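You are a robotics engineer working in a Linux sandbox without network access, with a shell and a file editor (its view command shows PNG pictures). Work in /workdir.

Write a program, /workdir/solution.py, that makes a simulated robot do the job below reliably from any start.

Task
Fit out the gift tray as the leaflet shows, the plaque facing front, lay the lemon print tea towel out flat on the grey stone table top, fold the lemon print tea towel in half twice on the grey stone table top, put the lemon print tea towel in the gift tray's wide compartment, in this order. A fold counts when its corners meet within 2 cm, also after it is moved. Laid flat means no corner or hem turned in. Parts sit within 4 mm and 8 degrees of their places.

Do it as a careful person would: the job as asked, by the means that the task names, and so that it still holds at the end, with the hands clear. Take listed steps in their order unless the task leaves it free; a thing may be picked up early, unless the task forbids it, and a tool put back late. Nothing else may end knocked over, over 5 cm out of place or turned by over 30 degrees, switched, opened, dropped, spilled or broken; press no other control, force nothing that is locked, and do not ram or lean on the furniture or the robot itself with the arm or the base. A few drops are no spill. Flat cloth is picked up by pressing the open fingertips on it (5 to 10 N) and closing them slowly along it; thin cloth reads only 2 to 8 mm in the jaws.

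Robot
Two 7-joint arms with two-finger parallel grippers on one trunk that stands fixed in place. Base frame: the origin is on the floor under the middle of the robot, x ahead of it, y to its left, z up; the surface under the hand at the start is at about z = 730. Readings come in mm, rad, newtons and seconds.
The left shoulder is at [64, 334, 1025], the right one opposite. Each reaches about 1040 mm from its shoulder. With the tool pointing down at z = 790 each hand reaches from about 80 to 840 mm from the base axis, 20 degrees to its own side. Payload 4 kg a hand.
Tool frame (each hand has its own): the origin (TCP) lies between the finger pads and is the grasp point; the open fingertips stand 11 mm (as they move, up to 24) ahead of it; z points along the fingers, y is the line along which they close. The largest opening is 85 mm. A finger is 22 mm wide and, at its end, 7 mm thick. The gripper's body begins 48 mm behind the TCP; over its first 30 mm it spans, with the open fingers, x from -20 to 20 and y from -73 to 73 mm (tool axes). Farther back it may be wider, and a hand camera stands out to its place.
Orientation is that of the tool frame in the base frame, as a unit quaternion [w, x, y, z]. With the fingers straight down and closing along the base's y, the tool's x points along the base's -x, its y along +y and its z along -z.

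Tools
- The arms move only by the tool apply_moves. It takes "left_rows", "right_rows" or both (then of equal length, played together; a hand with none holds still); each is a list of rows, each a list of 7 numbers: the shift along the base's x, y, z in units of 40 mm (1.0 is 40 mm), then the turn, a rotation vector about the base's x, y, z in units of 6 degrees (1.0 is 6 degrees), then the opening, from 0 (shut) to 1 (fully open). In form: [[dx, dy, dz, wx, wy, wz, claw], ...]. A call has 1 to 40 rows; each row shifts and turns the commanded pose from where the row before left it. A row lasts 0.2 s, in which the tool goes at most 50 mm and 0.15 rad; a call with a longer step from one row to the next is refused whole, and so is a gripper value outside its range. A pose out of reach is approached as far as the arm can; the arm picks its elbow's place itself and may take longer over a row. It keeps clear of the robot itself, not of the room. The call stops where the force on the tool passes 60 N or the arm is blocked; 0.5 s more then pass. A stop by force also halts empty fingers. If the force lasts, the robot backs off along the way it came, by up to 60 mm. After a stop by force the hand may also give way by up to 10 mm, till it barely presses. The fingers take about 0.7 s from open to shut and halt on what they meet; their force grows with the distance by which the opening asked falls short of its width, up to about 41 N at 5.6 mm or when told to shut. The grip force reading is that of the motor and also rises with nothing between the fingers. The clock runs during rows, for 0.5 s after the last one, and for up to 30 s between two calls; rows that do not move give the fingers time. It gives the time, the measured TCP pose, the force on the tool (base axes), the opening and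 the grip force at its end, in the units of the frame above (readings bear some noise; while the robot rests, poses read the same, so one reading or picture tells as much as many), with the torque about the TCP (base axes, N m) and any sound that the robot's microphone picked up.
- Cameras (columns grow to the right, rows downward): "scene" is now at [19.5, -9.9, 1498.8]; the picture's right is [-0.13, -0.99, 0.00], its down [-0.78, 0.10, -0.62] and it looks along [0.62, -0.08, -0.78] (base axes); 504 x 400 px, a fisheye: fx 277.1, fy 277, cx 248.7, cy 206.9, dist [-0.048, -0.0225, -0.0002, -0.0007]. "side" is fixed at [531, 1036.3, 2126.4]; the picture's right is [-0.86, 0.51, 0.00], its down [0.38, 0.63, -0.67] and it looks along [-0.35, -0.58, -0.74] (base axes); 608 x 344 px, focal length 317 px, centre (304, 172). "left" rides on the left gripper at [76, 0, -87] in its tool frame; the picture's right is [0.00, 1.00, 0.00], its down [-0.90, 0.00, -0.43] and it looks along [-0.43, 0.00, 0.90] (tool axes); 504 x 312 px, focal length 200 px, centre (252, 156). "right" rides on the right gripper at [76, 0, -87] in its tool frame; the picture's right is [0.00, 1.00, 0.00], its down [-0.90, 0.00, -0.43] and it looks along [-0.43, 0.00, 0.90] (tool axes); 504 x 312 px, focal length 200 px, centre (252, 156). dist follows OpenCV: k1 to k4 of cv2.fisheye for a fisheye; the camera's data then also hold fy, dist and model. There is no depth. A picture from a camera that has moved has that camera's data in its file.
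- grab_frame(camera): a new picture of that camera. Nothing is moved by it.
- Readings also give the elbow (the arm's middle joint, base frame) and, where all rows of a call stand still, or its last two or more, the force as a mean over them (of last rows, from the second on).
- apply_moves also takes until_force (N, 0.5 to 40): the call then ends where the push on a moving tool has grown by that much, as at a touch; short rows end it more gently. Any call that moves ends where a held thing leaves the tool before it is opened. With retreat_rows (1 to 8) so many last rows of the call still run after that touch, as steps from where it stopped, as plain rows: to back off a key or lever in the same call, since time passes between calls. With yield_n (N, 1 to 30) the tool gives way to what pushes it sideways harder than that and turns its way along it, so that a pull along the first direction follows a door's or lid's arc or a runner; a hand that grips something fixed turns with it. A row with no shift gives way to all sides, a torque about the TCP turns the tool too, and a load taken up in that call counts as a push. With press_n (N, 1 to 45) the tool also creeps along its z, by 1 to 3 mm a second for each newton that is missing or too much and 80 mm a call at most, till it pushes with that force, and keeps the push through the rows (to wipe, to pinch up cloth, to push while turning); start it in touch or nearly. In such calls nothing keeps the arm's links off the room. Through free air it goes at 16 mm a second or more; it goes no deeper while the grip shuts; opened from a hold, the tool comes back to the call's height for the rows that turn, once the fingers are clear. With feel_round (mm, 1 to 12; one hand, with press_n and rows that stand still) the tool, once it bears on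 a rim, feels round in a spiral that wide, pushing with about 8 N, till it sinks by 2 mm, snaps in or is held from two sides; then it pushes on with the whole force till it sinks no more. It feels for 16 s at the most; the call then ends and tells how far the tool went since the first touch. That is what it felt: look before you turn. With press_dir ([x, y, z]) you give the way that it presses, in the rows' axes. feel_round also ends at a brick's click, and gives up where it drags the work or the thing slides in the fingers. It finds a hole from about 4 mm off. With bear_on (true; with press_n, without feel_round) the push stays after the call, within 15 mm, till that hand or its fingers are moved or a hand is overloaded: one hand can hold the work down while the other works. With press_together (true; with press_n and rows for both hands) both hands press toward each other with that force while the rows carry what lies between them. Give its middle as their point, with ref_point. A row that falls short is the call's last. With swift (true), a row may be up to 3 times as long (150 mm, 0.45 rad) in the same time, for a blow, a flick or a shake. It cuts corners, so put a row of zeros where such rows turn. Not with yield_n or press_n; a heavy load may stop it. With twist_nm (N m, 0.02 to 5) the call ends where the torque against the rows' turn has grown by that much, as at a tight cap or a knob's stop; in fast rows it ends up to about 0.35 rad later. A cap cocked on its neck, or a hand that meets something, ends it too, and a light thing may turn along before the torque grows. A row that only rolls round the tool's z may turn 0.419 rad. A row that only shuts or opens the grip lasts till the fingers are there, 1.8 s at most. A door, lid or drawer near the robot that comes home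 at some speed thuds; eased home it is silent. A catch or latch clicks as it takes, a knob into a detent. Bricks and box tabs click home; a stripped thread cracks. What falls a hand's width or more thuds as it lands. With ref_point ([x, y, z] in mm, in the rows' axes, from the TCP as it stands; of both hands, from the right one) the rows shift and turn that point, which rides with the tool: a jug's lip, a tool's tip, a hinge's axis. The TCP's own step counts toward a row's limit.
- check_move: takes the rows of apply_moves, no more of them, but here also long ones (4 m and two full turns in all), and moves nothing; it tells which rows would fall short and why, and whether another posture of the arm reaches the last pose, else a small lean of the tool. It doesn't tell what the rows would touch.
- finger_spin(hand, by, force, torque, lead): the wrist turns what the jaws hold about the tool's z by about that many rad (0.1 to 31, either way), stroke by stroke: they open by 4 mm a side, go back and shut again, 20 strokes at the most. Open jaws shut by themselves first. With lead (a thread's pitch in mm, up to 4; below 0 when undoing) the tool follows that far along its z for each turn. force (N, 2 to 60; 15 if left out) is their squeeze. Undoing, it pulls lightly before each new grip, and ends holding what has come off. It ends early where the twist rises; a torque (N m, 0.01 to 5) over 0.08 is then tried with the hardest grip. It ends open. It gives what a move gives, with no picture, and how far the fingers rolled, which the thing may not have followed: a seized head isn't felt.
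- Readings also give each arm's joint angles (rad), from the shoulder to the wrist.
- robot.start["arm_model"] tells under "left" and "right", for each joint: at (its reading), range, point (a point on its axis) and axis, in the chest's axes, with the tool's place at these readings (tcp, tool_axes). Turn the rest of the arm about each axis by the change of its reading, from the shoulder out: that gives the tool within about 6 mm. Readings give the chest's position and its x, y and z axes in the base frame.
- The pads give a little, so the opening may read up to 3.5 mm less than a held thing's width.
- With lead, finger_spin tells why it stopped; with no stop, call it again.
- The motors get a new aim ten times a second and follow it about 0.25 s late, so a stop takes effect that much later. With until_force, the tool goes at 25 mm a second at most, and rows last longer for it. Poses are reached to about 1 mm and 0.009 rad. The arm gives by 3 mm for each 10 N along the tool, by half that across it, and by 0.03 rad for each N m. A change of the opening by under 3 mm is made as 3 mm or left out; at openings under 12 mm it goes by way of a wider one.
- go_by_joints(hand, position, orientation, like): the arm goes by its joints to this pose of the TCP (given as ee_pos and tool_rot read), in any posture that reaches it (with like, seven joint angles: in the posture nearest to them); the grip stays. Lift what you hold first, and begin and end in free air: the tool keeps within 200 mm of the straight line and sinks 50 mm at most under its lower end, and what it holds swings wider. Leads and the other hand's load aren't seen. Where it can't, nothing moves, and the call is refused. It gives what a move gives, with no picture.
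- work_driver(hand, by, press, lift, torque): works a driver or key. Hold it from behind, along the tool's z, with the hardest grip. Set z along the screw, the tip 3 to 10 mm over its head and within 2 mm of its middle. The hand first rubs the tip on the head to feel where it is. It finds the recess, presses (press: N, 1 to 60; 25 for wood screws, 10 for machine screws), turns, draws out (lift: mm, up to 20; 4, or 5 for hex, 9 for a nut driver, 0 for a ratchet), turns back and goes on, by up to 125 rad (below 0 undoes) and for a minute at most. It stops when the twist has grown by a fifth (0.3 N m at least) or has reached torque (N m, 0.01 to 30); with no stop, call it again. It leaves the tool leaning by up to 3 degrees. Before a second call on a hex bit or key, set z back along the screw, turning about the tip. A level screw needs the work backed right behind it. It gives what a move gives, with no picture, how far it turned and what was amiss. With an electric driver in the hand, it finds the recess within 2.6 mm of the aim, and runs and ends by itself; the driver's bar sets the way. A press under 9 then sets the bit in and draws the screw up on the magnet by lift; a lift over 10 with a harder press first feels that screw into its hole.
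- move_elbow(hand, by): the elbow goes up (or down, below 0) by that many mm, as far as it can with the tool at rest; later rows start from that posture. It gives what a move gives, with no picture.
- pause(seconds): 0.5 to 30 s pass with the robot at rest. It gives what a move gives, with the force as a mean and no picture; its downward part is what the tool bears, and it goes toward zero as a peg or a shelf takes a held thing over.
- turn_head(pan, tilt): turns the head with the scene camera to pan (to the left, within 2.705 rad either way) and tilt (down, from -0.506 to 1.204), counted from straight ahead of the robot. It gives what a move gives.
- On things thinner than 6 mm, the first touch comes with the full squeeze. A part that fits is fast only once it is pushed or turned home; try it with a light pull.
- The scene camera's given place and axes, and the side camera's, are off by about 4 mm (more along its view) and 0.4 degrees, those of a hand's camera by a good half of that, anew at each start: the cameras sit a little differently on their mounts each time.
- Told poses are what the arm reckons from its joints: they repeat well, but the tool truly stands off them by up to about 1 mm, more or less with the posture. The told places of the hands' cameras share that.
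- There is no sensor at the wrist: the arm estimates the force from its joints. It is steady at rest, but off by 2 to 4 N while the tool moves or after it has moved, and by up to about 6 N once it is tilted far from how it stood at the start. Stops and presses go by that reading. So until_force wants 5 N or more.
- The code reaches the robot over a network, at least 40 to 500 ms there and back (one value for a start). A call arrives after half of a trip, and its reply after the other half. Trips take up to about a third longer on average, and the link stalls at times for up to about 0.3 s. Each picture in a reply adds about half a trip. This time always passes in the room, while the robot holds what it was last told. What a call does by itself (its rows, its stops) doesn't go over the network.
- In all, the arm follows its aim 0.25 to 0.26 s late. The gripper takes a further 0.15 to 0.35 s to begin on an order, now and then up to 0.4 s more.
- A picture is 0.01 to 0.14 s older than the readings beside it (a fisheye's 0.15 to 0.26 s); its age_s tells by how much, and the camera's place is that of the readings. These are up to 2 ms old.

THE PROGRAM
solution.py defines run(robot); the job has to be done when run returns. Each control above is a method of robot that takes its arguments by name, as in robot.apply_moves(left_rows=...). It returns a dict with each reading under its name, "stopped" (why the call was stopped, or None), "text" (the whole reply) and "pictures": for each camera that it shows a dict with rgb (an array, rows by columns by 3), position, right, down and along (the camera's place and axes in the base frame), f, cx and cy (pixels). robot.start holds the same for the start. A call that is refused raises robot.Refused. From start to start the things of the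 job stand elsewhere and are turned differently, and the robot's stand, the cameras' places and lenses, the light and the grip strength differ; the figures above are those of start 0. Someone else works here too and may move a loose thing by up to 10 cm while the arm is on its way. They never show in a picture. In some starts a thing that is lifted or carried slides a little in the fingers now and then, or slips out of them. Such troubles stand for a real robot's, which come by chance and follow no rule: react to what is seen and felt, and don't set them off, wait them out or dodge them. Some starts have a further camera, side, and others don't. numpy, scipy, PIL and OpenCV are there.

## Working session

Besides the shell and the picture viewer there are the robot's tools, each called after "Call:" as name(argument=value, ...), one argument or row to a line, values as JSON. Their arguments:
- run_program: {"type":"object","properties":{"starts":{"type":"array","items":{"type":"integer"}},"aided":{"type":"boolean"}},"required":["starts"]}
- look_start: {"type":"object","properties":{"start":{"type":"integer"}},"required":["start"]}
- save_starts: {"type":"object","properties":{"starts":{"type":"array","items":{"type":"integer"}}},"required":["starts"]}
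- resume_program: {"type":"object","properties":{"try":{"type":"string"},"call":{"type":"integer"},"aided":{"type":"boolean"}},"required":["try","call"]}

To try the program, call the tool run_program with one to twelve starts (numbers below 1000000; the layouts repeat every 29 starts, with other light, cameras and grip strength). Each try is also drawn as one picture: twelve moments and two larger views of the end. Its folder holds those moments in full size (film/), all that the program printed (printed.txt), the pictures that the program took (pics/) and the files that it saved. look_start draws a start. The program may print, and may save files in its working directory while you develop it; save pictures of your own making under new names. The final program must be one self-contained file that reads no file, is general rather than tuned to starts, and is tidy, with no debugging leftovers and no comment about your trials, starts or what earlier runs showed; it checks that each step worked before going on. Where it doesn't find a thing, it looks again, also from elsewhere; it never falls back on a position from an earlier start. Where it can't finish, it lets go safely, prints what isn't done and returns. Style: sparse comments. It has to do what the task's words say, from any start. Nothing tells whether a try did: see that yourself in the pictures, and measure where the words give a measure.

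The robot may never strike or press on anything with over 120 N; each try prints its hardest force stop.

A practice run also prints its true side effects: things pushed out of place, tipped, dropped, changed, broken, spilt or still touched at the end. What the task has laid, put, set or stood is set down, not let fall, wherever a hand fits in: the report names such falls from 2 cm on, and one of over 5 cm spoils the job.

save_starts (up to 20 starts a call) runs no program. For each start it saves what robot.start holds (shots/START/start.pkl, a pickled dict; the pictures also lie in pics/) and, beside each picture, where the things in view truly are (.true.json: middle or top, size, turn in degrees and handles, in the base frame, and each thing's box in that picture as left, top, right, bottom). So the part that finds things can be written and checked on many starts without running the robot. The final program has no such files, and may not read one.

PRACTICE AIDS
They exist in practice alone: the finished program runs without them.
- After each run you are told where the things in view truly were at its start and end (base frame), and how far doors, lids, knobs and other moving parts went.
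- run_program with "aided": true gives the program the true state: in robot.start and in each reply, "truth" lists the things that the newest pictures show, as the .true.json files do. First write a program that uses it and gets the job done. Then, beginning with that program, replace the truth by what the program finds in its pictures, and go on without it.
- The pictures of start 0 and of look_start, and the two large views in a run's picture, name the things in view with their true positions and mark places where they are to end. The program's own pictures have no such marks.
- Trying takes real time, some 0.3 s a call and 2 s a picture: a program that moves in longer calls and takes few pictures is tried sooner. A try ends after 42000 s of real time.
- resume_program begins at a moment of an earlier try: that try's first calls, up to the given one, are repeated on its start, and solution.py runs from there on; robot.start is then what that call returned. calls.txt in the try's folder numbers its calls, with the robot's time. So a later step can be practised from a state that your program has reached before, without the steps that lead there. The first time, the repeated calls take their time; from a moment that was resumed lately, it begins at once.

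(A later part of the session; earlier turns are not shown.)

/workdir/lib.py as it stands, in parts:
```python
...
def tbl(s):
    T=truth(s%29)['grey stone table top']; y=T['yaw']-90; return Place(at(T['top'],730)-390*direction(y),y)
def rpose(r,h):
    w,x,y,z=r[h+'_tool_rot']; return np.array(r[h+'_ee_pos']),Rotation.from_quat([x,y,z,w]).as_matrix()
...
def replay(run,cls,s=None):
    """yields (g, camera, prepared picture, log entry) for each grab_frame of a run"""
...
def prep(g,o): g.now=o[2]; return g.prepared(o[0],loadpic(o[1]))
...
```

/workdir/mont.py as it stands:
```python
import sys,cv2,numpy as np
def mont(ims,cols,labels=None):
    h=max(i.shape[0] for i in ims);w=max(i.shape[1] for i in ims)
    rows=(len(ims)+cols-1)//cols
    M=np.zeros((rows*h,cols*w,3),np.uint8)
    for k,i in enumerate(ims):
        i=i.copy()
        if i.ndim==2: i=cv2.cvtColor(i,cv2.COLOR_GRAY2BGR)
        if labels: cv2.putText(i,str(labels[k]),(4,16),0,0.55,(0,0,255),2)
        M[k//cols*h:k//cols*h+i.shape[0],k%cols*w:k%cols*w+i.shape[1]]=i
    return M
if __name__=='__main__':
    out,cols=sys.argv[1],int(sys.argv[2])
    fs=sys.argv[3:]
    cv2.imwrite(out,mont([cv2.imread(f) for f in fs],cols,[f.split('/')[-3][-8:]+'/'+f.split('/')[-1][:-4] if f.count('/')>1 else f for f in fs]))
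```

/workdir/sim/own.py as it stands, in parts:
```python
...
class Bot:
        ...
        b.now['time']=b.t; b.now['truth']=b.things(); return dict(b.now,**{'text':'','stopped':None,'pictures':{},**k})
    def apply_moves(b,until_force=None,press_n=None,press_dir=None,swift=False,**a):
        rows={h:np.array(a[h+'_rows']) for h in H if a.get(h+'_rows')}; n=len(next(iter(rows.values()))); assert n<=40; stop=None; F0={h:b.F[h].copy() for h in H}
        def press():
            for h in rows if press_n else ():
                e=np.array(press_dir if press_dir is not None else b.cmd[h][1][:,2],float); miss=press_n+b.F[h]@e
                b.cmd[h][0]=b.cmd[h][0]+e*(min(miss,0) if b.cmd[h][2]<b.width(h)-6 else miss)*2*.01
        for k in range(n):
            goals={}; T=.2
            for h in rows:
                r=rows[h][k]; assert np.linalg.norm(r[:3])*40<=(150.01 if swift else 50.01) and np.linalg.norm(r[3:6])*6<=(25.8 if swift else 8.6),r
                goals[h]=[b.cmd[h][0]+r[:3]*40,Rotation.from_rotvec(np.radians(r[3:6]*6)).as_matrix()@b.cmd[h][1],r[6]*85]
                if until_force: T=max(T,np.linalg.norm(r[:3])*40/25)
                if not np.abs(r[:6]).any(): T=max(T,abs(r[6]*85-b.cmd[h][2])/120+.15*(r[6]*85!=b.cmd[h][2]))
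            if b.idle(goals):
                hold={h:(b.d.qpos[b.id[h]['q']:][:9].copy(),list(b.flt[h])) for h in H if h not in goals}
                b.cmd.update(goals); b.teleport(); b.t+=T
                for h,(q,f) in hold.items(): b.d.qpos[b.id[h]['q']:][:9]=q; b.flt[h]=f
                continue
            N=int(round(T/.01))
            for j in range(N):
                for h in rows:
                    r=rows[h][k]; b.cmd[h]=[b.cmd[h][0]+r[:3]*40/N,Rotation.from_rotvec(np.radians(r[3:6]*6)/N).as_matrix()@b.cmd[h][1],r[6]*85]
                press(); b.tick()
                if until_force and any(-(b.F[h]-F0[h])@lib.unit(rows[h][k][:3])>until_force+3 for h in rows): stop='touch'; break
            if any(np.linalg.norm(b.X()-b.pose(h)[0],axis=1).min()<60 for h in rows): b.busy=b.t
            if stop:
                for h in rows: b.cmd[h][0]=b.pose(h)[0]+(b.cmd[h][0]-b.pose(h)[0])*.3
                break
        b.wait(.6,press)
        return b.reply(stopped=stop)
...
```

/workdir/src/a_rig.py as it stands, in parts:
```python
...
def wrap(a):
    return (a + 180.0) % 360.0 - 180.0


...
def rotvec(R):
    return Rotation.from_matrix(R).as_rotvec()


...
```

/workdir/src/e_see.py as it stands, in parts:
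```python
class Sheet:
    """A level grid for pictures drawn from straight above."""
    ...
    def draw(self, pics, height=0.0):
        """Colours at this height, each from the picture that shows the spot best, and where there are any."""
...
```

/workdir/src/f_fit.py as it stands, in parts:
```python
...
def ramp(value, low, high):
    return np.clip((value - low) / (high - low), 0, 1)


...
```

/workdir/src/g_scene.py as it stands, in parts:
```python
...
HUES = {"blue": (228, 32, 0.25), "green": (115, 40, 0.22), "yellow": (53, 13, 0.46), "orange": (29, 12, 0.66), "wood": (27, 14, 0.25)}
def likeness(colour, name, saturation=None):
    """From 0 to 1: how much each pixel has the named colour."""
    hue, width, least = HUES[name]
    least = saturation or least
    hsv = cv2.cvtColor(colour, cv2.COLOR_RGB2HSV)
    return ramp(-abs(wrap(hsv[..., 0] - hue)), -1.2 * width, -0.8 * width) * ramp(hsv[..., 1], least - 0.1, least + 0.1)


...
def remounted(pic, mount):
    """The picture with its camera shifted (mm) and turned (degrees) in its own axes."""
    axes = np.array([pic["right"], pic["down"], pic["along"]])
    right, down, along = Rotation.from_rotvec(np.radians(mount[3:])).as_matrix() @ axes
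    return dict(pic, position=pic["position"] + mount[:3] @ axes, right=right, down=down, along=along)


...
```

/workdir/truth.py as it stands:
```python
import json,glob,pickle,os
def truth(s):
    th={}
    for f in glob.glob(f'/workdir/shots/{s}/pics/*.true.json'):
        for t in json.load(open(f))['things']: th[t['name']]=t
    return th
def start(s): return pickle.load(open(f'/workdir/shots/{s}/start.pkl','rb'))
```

```bash
cd /workdir && python3 mont.py v/a.png 3 runs/013_start14/pics/{031,035,038,054,062,069,086,094,097,112,124,193}_right.png; python3 - <<'E'
import pickle
L=pickle.load(open('/workdir/runs/013_start14/log.pkl','rb'))
t=0
for i,e in enumerate(L[:75]):
    n=len(e[1].get('right_rows',e[1].get('left_rows',[])))
    print(i+1,e[0][:5],n,'%.1f/%.1f'%(e[2].get('time',t)-t,e[3]),end=' | '); t=e[2].get('time',t)
print(); print(L[45][2]['text'])
E
```

```text
1 apply 35 7.6/6.6 | 2 turn_ 0 1.3/1.6 | 3 grab_ 0 0.0/0.7 | 4 apply 10 2.8/3.4 | 5 move_ 0 2.2/2.1 | 6 grab_ 0 0.0/0.4 | 7 turn_ 0 1.7/1.9 | 8 grab_ 0 0.0/1.0 | 9 apply 40 8.8/10.5 | 10 apply 6 1.8/3.1 | 11 move_ 0 1.9/2.0 | 12 grab_ 0 0.0/0.5 | 13 grab_ 0 0.0/0.9 | 14 apply 40 9.2/11.5 | 15 apply 9 2.4/3.2 | 16 move_ 0 2.0/2.4 | 17 grab_ 0 0.0/0.4 | 18 apply 14 3.6/5.2 | 19 grab_ 0 0.0/0.7 | 20 apply 14 3.6/3.4 | 21 move_ 0 1.2/1.2 | 22 grab_ 0 0.0/0.4 | 23 apply 14 3.6/4.5 | 24 move_ 0 1.8/2.5 | 25 grab_ 0 0.0/0.5 | 26 apply 28 6.7/7.5 | 27 move_ 0 1.3/2.2 | 28 grab_ 0 0.0/0.5 | 29 apply 15 4.0/3.7 | 30 grab_ 0 0.0/0.7 | 31 apply 1 1.0/1.2 | 32 apply 1 0.8/1.1 | 33 apply 1 0.8/1.1 | 34 apply 1 0.8/1.1 | 35 apply 1 1.9/2.3 | 36 apply 1 1.4/2.5 | 37 apply 2 1.0/2.7 | 38 apply 30 6.8/13.2 | 39 grab_ 0 0.0/0.8 | 40 apply 1 1.0/2.0 | 41 apply 1 0.8/1.8 | 42 apply 1 0.8/1.8 | 43 apply 1 0.9/1.2 | 44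 grab_ 0 0.0/0.5 | 45 apply 1 1.6/2.4 | 46 apply 5 6.9/14.6 | 47 apply 1 1.2/3.1 | 48 apply 3 1.2/2.0 | 49 apply 8 2.3/2.1 | 50 grab_ 0 0.0/0.4 | 51 apply 31 7.4/6.7 | 52 move_ 0 2.7/4.1 | 53 grab_ 0 0.0/0.5 | 54 apply 18 4.5/4.7 | 55 grab_ 0 0.0/0.7 | 56 apply 1 1.0/0.9 | 57 apply 1 0.8/1.2 | 58 apply 1 0.8/1.1 | 59 apply 1 0.8/1.1 | 60 apply 1 1.9/1.8 | 61 apply 1 1.6/2.3 | 62 apply 2 1.1/2.7 | 63 apply 34 7.4/13.2 | 64 move_ 0 1.4/2.7 | 65 grab_ 0 0.0/0.5 | 66 apply 1 1.2/1.8 | 67 apply 1 0.8/1.4 | 68 apply 1 1.0/1.7 | 69 apply 1 0.8/1.5 | 70 grab_ 0 0.0/0.5 | 71 apply 1 1.9/3.3 | 72 apply 1 1.2/2.1 | 73 apply 3 1.2/1.1 | 74 apply 35 7.6/6.7 | 75 move_ 0 1.9/2.0 | 
time: 94.0
left_ee_pos: [299.3, 673.3, 1079.3]
left_tool_rot: [0.0, 0.887, 0.462, -0.002]
left_contact_force: [0.4, 0.5, 0.3]
left_mean force: [0.57, 0.41, 0.55]
left_moment: [-0.11, 0.12, 0.09]
left_gripper_width: 85.2
left_grasp_force: 0.1
left_joint angles: [-0.621, 0.267, 0.464, 1.461, -0.117, 1.445, 0.124]
left_elbow: [149.0, 400.8, 1430.1]
right_ee_pos: [397.5, -685.4, 778.7]
right_tool_rot: [0.001, 0.998, 0.052, -0.031]
right_contact_force: [-0.2, 1.4, 3.3]
right_mean force: [-0.56, 1.77, 8.07]
right_moment: [-0.18, 0.1, -0.16]
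right_gripper_width: 6.0
right_grasp_force: 39.0
right_joint angles: [-0.651, 0.782, 0.216, 1.651, -0.152, 0.764, 1.026]
right_elbow: [293.9, -514.7, 1322.1]
right joints allow a turn about the tool's z of: [4.887, -2.967]
the right tool went since the first touch: [-0.4, 1.0, -15.2]
chest position: [0.0, -0.1, 1024.9]
chest axes: [[1.0, 0.0, 0.0], [0.0, 1.0, 0.0], [0.0, 0.0, 1.0]]
head pan, tilt: [-0.56, 0.857]
stopped in row 5 (right hand): it sank and bears again, or is held from two sides; the commanded pose is now the measured one
```

View /workdir/v/a.png

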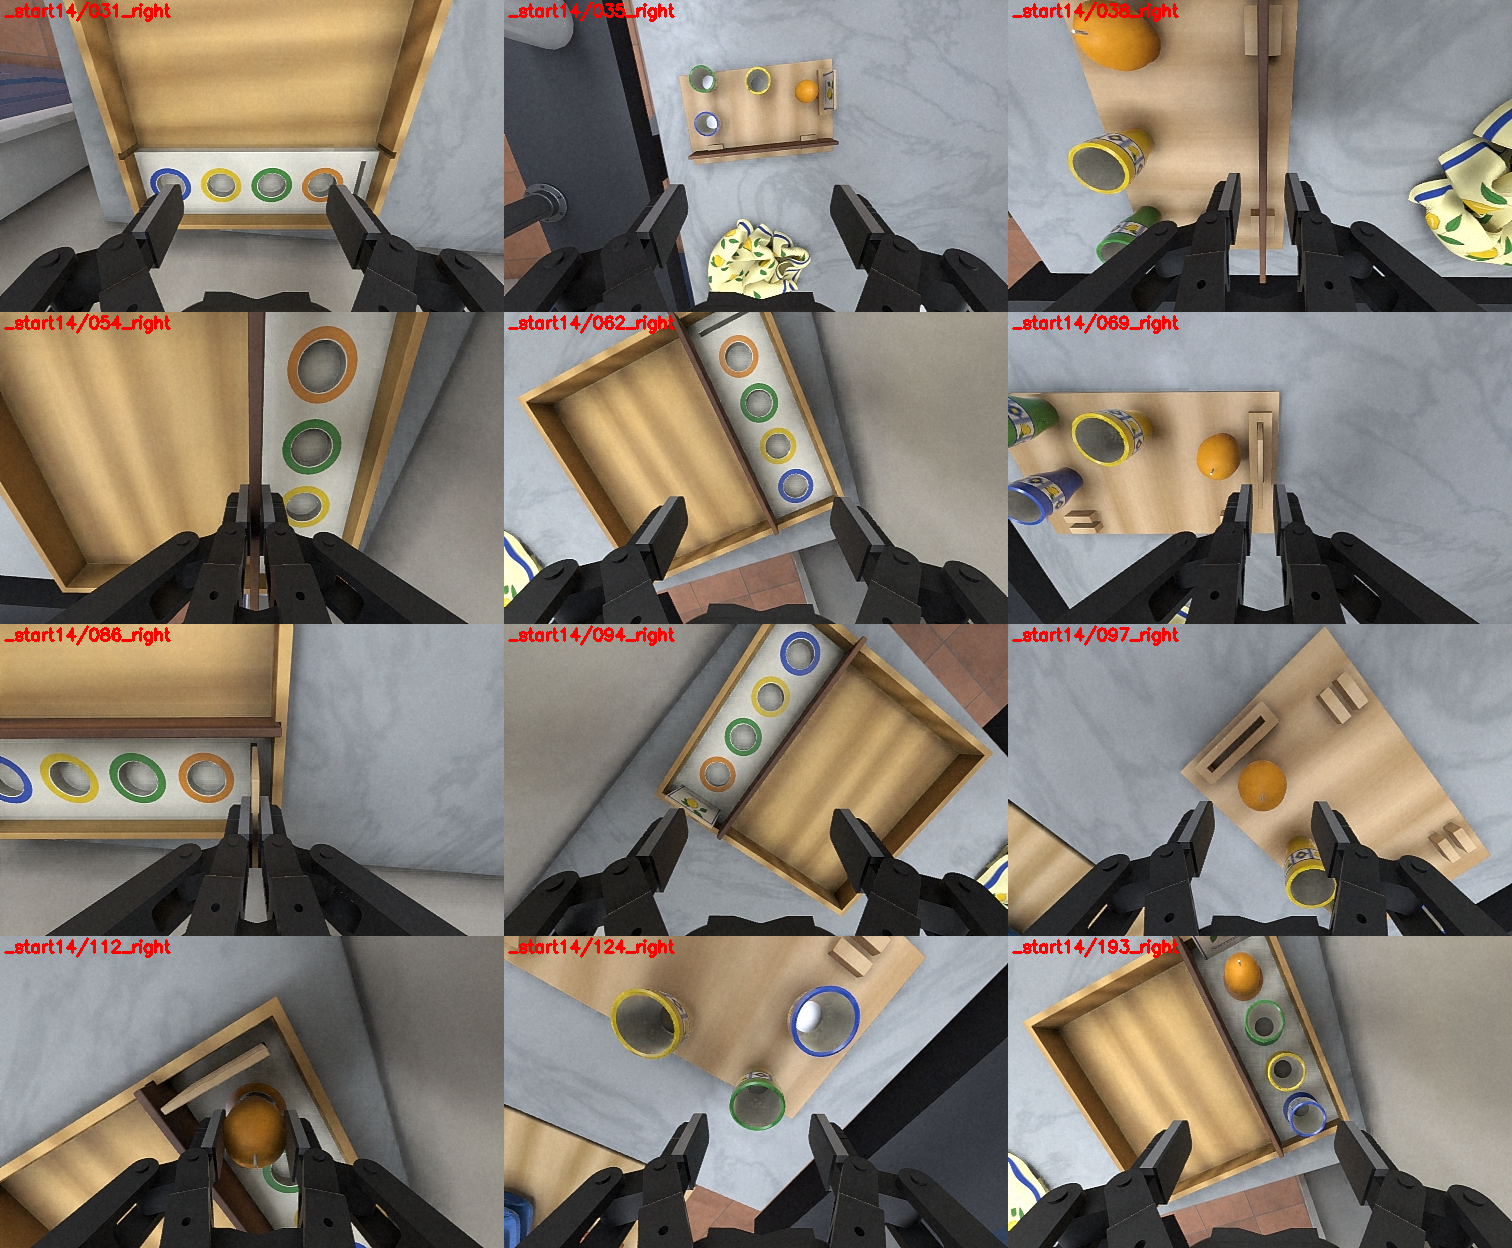

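```bash
cd /workdir && cat > t9.py <<'E'
from lib import *
L=pickle.load(open('/workdir/runs/013_start14/log.pkl','rb'))
for a,b in ((29,37),(38,45),(54,62),(64,71),(110,118)):
    p0,R0=rpose(L[a-1][2],'right')
    for e in L[a:b]:
        if e[0]!='apply_moves': continue
        r=np.sum(e[1]['right_rows'],0); p,R=rpose(e[2],'right')
        print((r[:3]*40).round(1),(r[3:6]*6).round(2),'->',(p-p0).round(1),np.degrees(rotvec(R@R0.T)).round(2),e[2]['right_contact_force'],e[2]['stopped']); p0,R0=p,R
    print()
g,F=replay('013_start14',Surveyor); g.table=tbl(14)
ims=[]
for k,c in ((3,(0,590)),(1,(0,-590)),(6,(0,-590)),(7,(200,-590))):
    pic=prep(g,F[k]); pic=remounted(pic,np.array([-1.0, 2.75, 3.87, -0.27, 0.5, -0.01])); sh=Sheet(g.table,(c[0]-60,c[1]-90),(c[0]+120,c[1]+90),.5); im=np.clip(sh.draw([pic])[0]*150,0,255).astype(np.uint8)[...,::-1].copy()
    im[120,::4]=(0,0,255); im[::4,180]=(0,0,255); ims.append(im[::-1,::-1])
cv2.imwrite('v/a.png',mont(ims,4))
E
python3 t9.py
```

```text
[  0.   0. -13.] [0. 0. 0.] -> [ -0.1  -0.6 -13.6] [0. 0. 0.] [0.6, 0.4, 2.8] None
[0.3 1.3 0.4] [-0.11 -0.11 -0.11] -> [0.7 1.2 0.7] [0. 0. 0.] [0.3, 0.0, 1.9] None
[-0.4  0.1 -0.3] [-0.11 -0.11 -0.11] -> [-0.4  0.3 -0.2] [-0.23 -0.34 -0.34] [1.0, -0.2, 1.7] None
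[-0.  -0.2 -0.1] [0.11 0.23 0.23] -> [0. 0. 0.] [ 0.11 -0.    0.  ] [0.9, -0.2, 1.7] None
[  0.   0. -32.] [0. 0. 0.] -> [ -0.2  -0.5 -32.5] [-0.11  0.11 -0.  ] [0.8, 0.7, 2.2] None
[0. 0. 0.] [0. 0. 0.] -> [-0.1 -0.1  0. ] [-0.    0.    0.46] [0.7, 0.4, 2.3] None
[ 0.  0. 24.] [0. 0. 0.] -> [-0.3 -0.2 24.4] [0. 0. 0.] [0.8, 0.5, -1.0] None

[ -0.1  -0.3 -25. ] [ 0.    0.   -0.04] -> [  0.3  -1.2 -25. ] [ 0.01 -0.11  0.  ] [-0.8, 1.2, 1.1] None
[-0.6  1.8  0.3] [ 0.12 -0.11  0.03] -> [-0.8  2.3  1.1] [-0.11 -0.01  0.  ] [-0.9, 0.0, -0.3] None
[ 0.2 -0.5 -0.8] [ 0.23 -0.1   0.03] -> [ 0.1 -0.2 -1.5] [ 0.58 -0.2  -0.  ] [-0.6, 0.0, 0.8] None
[ 0.1 -0.3  0.7] [-0.35  0.1   0.03] -> [ 0.9 -0.6  1.4] [-0.11 -0.01 -0.  ] [-0.8, 0.1, 0.3] None
[  0.   0. -39.] [0. 0. 0.] -> [ -1.1  -0.6 -10.7] [ 0.01 -0.11  0.11] [0.5, 0.4, 0.5] stopped in row 1 (right hand): the force on the tool changed by as much as was asked; the commanded pose now lies on the row's line, as far along as the tool got

[  0.   0. -13.] [0. 0. 0.] -> [ -0.6  -0.3 -14.9] [-0.24  0.08 -0.  ] [-0.4, 0.1, 1.8] None
[-1.4  0.3 -0.7] [0.   0.16 0.08] -> [-2.   0.3 -1.1] [0. 0. 0.] [0.9, 0.3, 0.9] None
[ 0.6 -0.   0.4] [0.   0.16 0.08] -> [0. 0. 0.] [0. 0. 0.] [1.0, 0.3, 0.8] None
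[ 0.6 -0.   0.4] [0.   0.16 0.08] -> [ 0.8 -0.2  0.4] [0.24 0.57 0.49] [0.4, 0.5, 1.0] None
[  0.   0. -32.] [0. 0. 0.] -> [  0.2  -0.5 -32.3] [0. 0. 0.] [0.2, 0.7, 2.5] None
[0. 0. 0.] [0. 0. 0.] -> [0.1 0.2 0.3] [ 0.08 -0.08  0.08] [0.2, 0.6, 2.7] None
[ 0.  0. 24.] [0. 0. 0.] -> [ 0.3  0.1 24.9] [-0.08  0.08 -0.16] [0.1, 0.2, -0.6] None

[  0.1   0.6 -25. ] [ 0.    0.   -0.01] -> [ -0.4   0.4 -25.4] [0. 0. 0.] [0.9, 0.5, 1.2] None
[-1.   0.7  0.1] [-0.1   0.4   0.15] -> [-0.4  1.  -0.3] [-0.12  0.72  0.49] [0.7, 0.9, 1.9] None
[-0.6 -0.3  0.4] [ 0.02 -0.32 -0.33] -> [-0.4 -0.9  1.2] [ 0.19 -0.48 -0.49] [1.3, 0.9, 1.8] None
[-0.2  0.6 -0.8] [-0.17  0.15  0.15] -> [ 0.1  0.3 -0.4] [-0.08  0.08 -0.  ] [0.8, 0.9, 1.9] None
[  0.   0. -21.] [0. 0. 0.] -> [ -0.1   1.  -15.5] [0. 0. 0.] [0.2, 1.2, 3.5] stopped in row 1 (right hand): the force on the tool changed by as much as was asked; the commanded pose now lies on the row's line, as far along as the tool got

[ -0.    0.1 -25. ] [0.   0.   0.01] -> [ -0.6   0.5 -25.2] [ 0.19  0.12 -0.16] [0.7, 0.2, 0.7] None
[0.5 0.2 0.9] [ 0.19  0.12 -0.02] -> [ 0.  -0.3  0.3] [0. 0. 0.] [0.7, 0.3, 0.5] None
[0.5 0.5 0.6] [ 0.19  0.12 -0.02] -> [1.  0.1 0.9] [0.76 0.09 0.  ] [-0.2, 0.4, 0.3] None
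[-0.5  0.4 -0.3] [-0.57  0.04 -0.02] -> [-0.3  0.7 -0.2] [-0.5   0.36  0.  ] [0.6, -0.2, 0.0] None
[  0.   0. -21.] [0. 0. 0.] -> [ -0.1   0.5 -14.8] [-0.13 -0.22  0.  ] [0.4, 0.1, 1.9] stopped in row 1 (right hand): the force on the tool changed by as much as was asked; the commanded pose now lies on the row's line, as far along as the tool got
```

View /workdir/v/a.png

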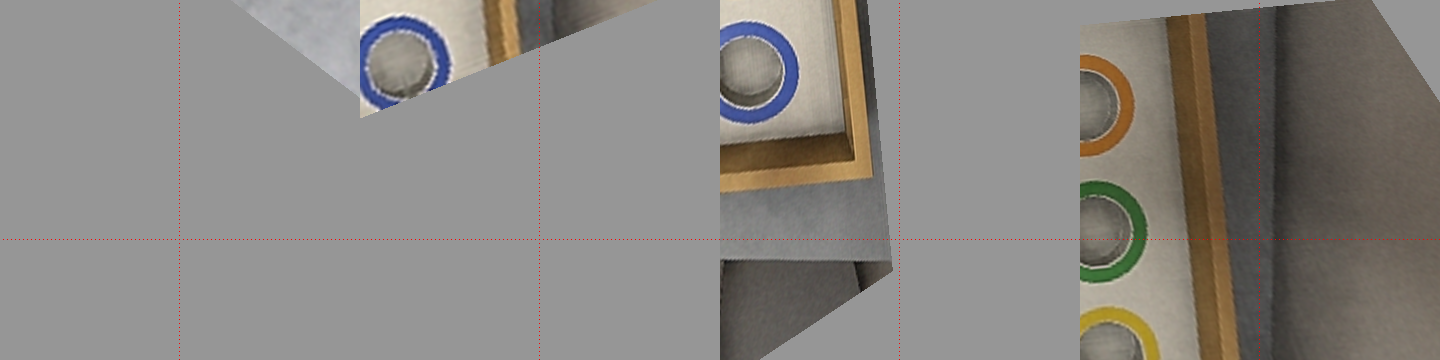

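```bash
cd /workdir && cat > t9.py <<'E'
from lib import *
g,F=replay('013_start14',Surveyor); g.table=tbl(14)
ims=[]
HUES['brown']=(8,22,.25)
for o in F:
    if o[1][-13:-10] in ('035','038','054','062','069','097','112','124','193'):
        pic=prep(g,o); c=pic['colour']; hsv=cv2.cvtColor(c,cv2.COLOR_RGB2HSV)
        im=sum(likeness(c,n)[...,None]*np.array(k) for n,k in (('blue',(255,0,0)),('green',(0,200,0)),('yellow',(0,255,255)),('orange',(0,120,255))))
        im=im+(ramp(-abs(wrap(hsv[...,0]-5)),-19,-14)*ramp(hsv[...,1],.12,.25)*ramp(-hsv[...,2],-.95,-.75))[...,None]*np.array([255,0,255])
        ims.append(np.clip(im*pic['free'][...,None]+pic['rgb'].mean(-1,keepdims=True)*.25,0,255).astype(np.uint8))
        if o[1][-13:-10] in ('038',):
            for u in range(246,268,2): print(hsv[60,u].round(2),end='')
cv2.imwrite('v/a.png',mont(ims,3))
E
python3 t9.py
```

```text
[30.98  0.43  0.64][30.3   0.44  0.61][23.36  0.48  0.5 ][20.68  0.36  0.62][19.39  0.35  0.56][21.69  0.31  0.57][19.07  0.33  0.61][27.54  0.52  0.38][26.1   0.57  0.3 ][26.54  0.58  0.35][30.97  0.63  0.35]
```

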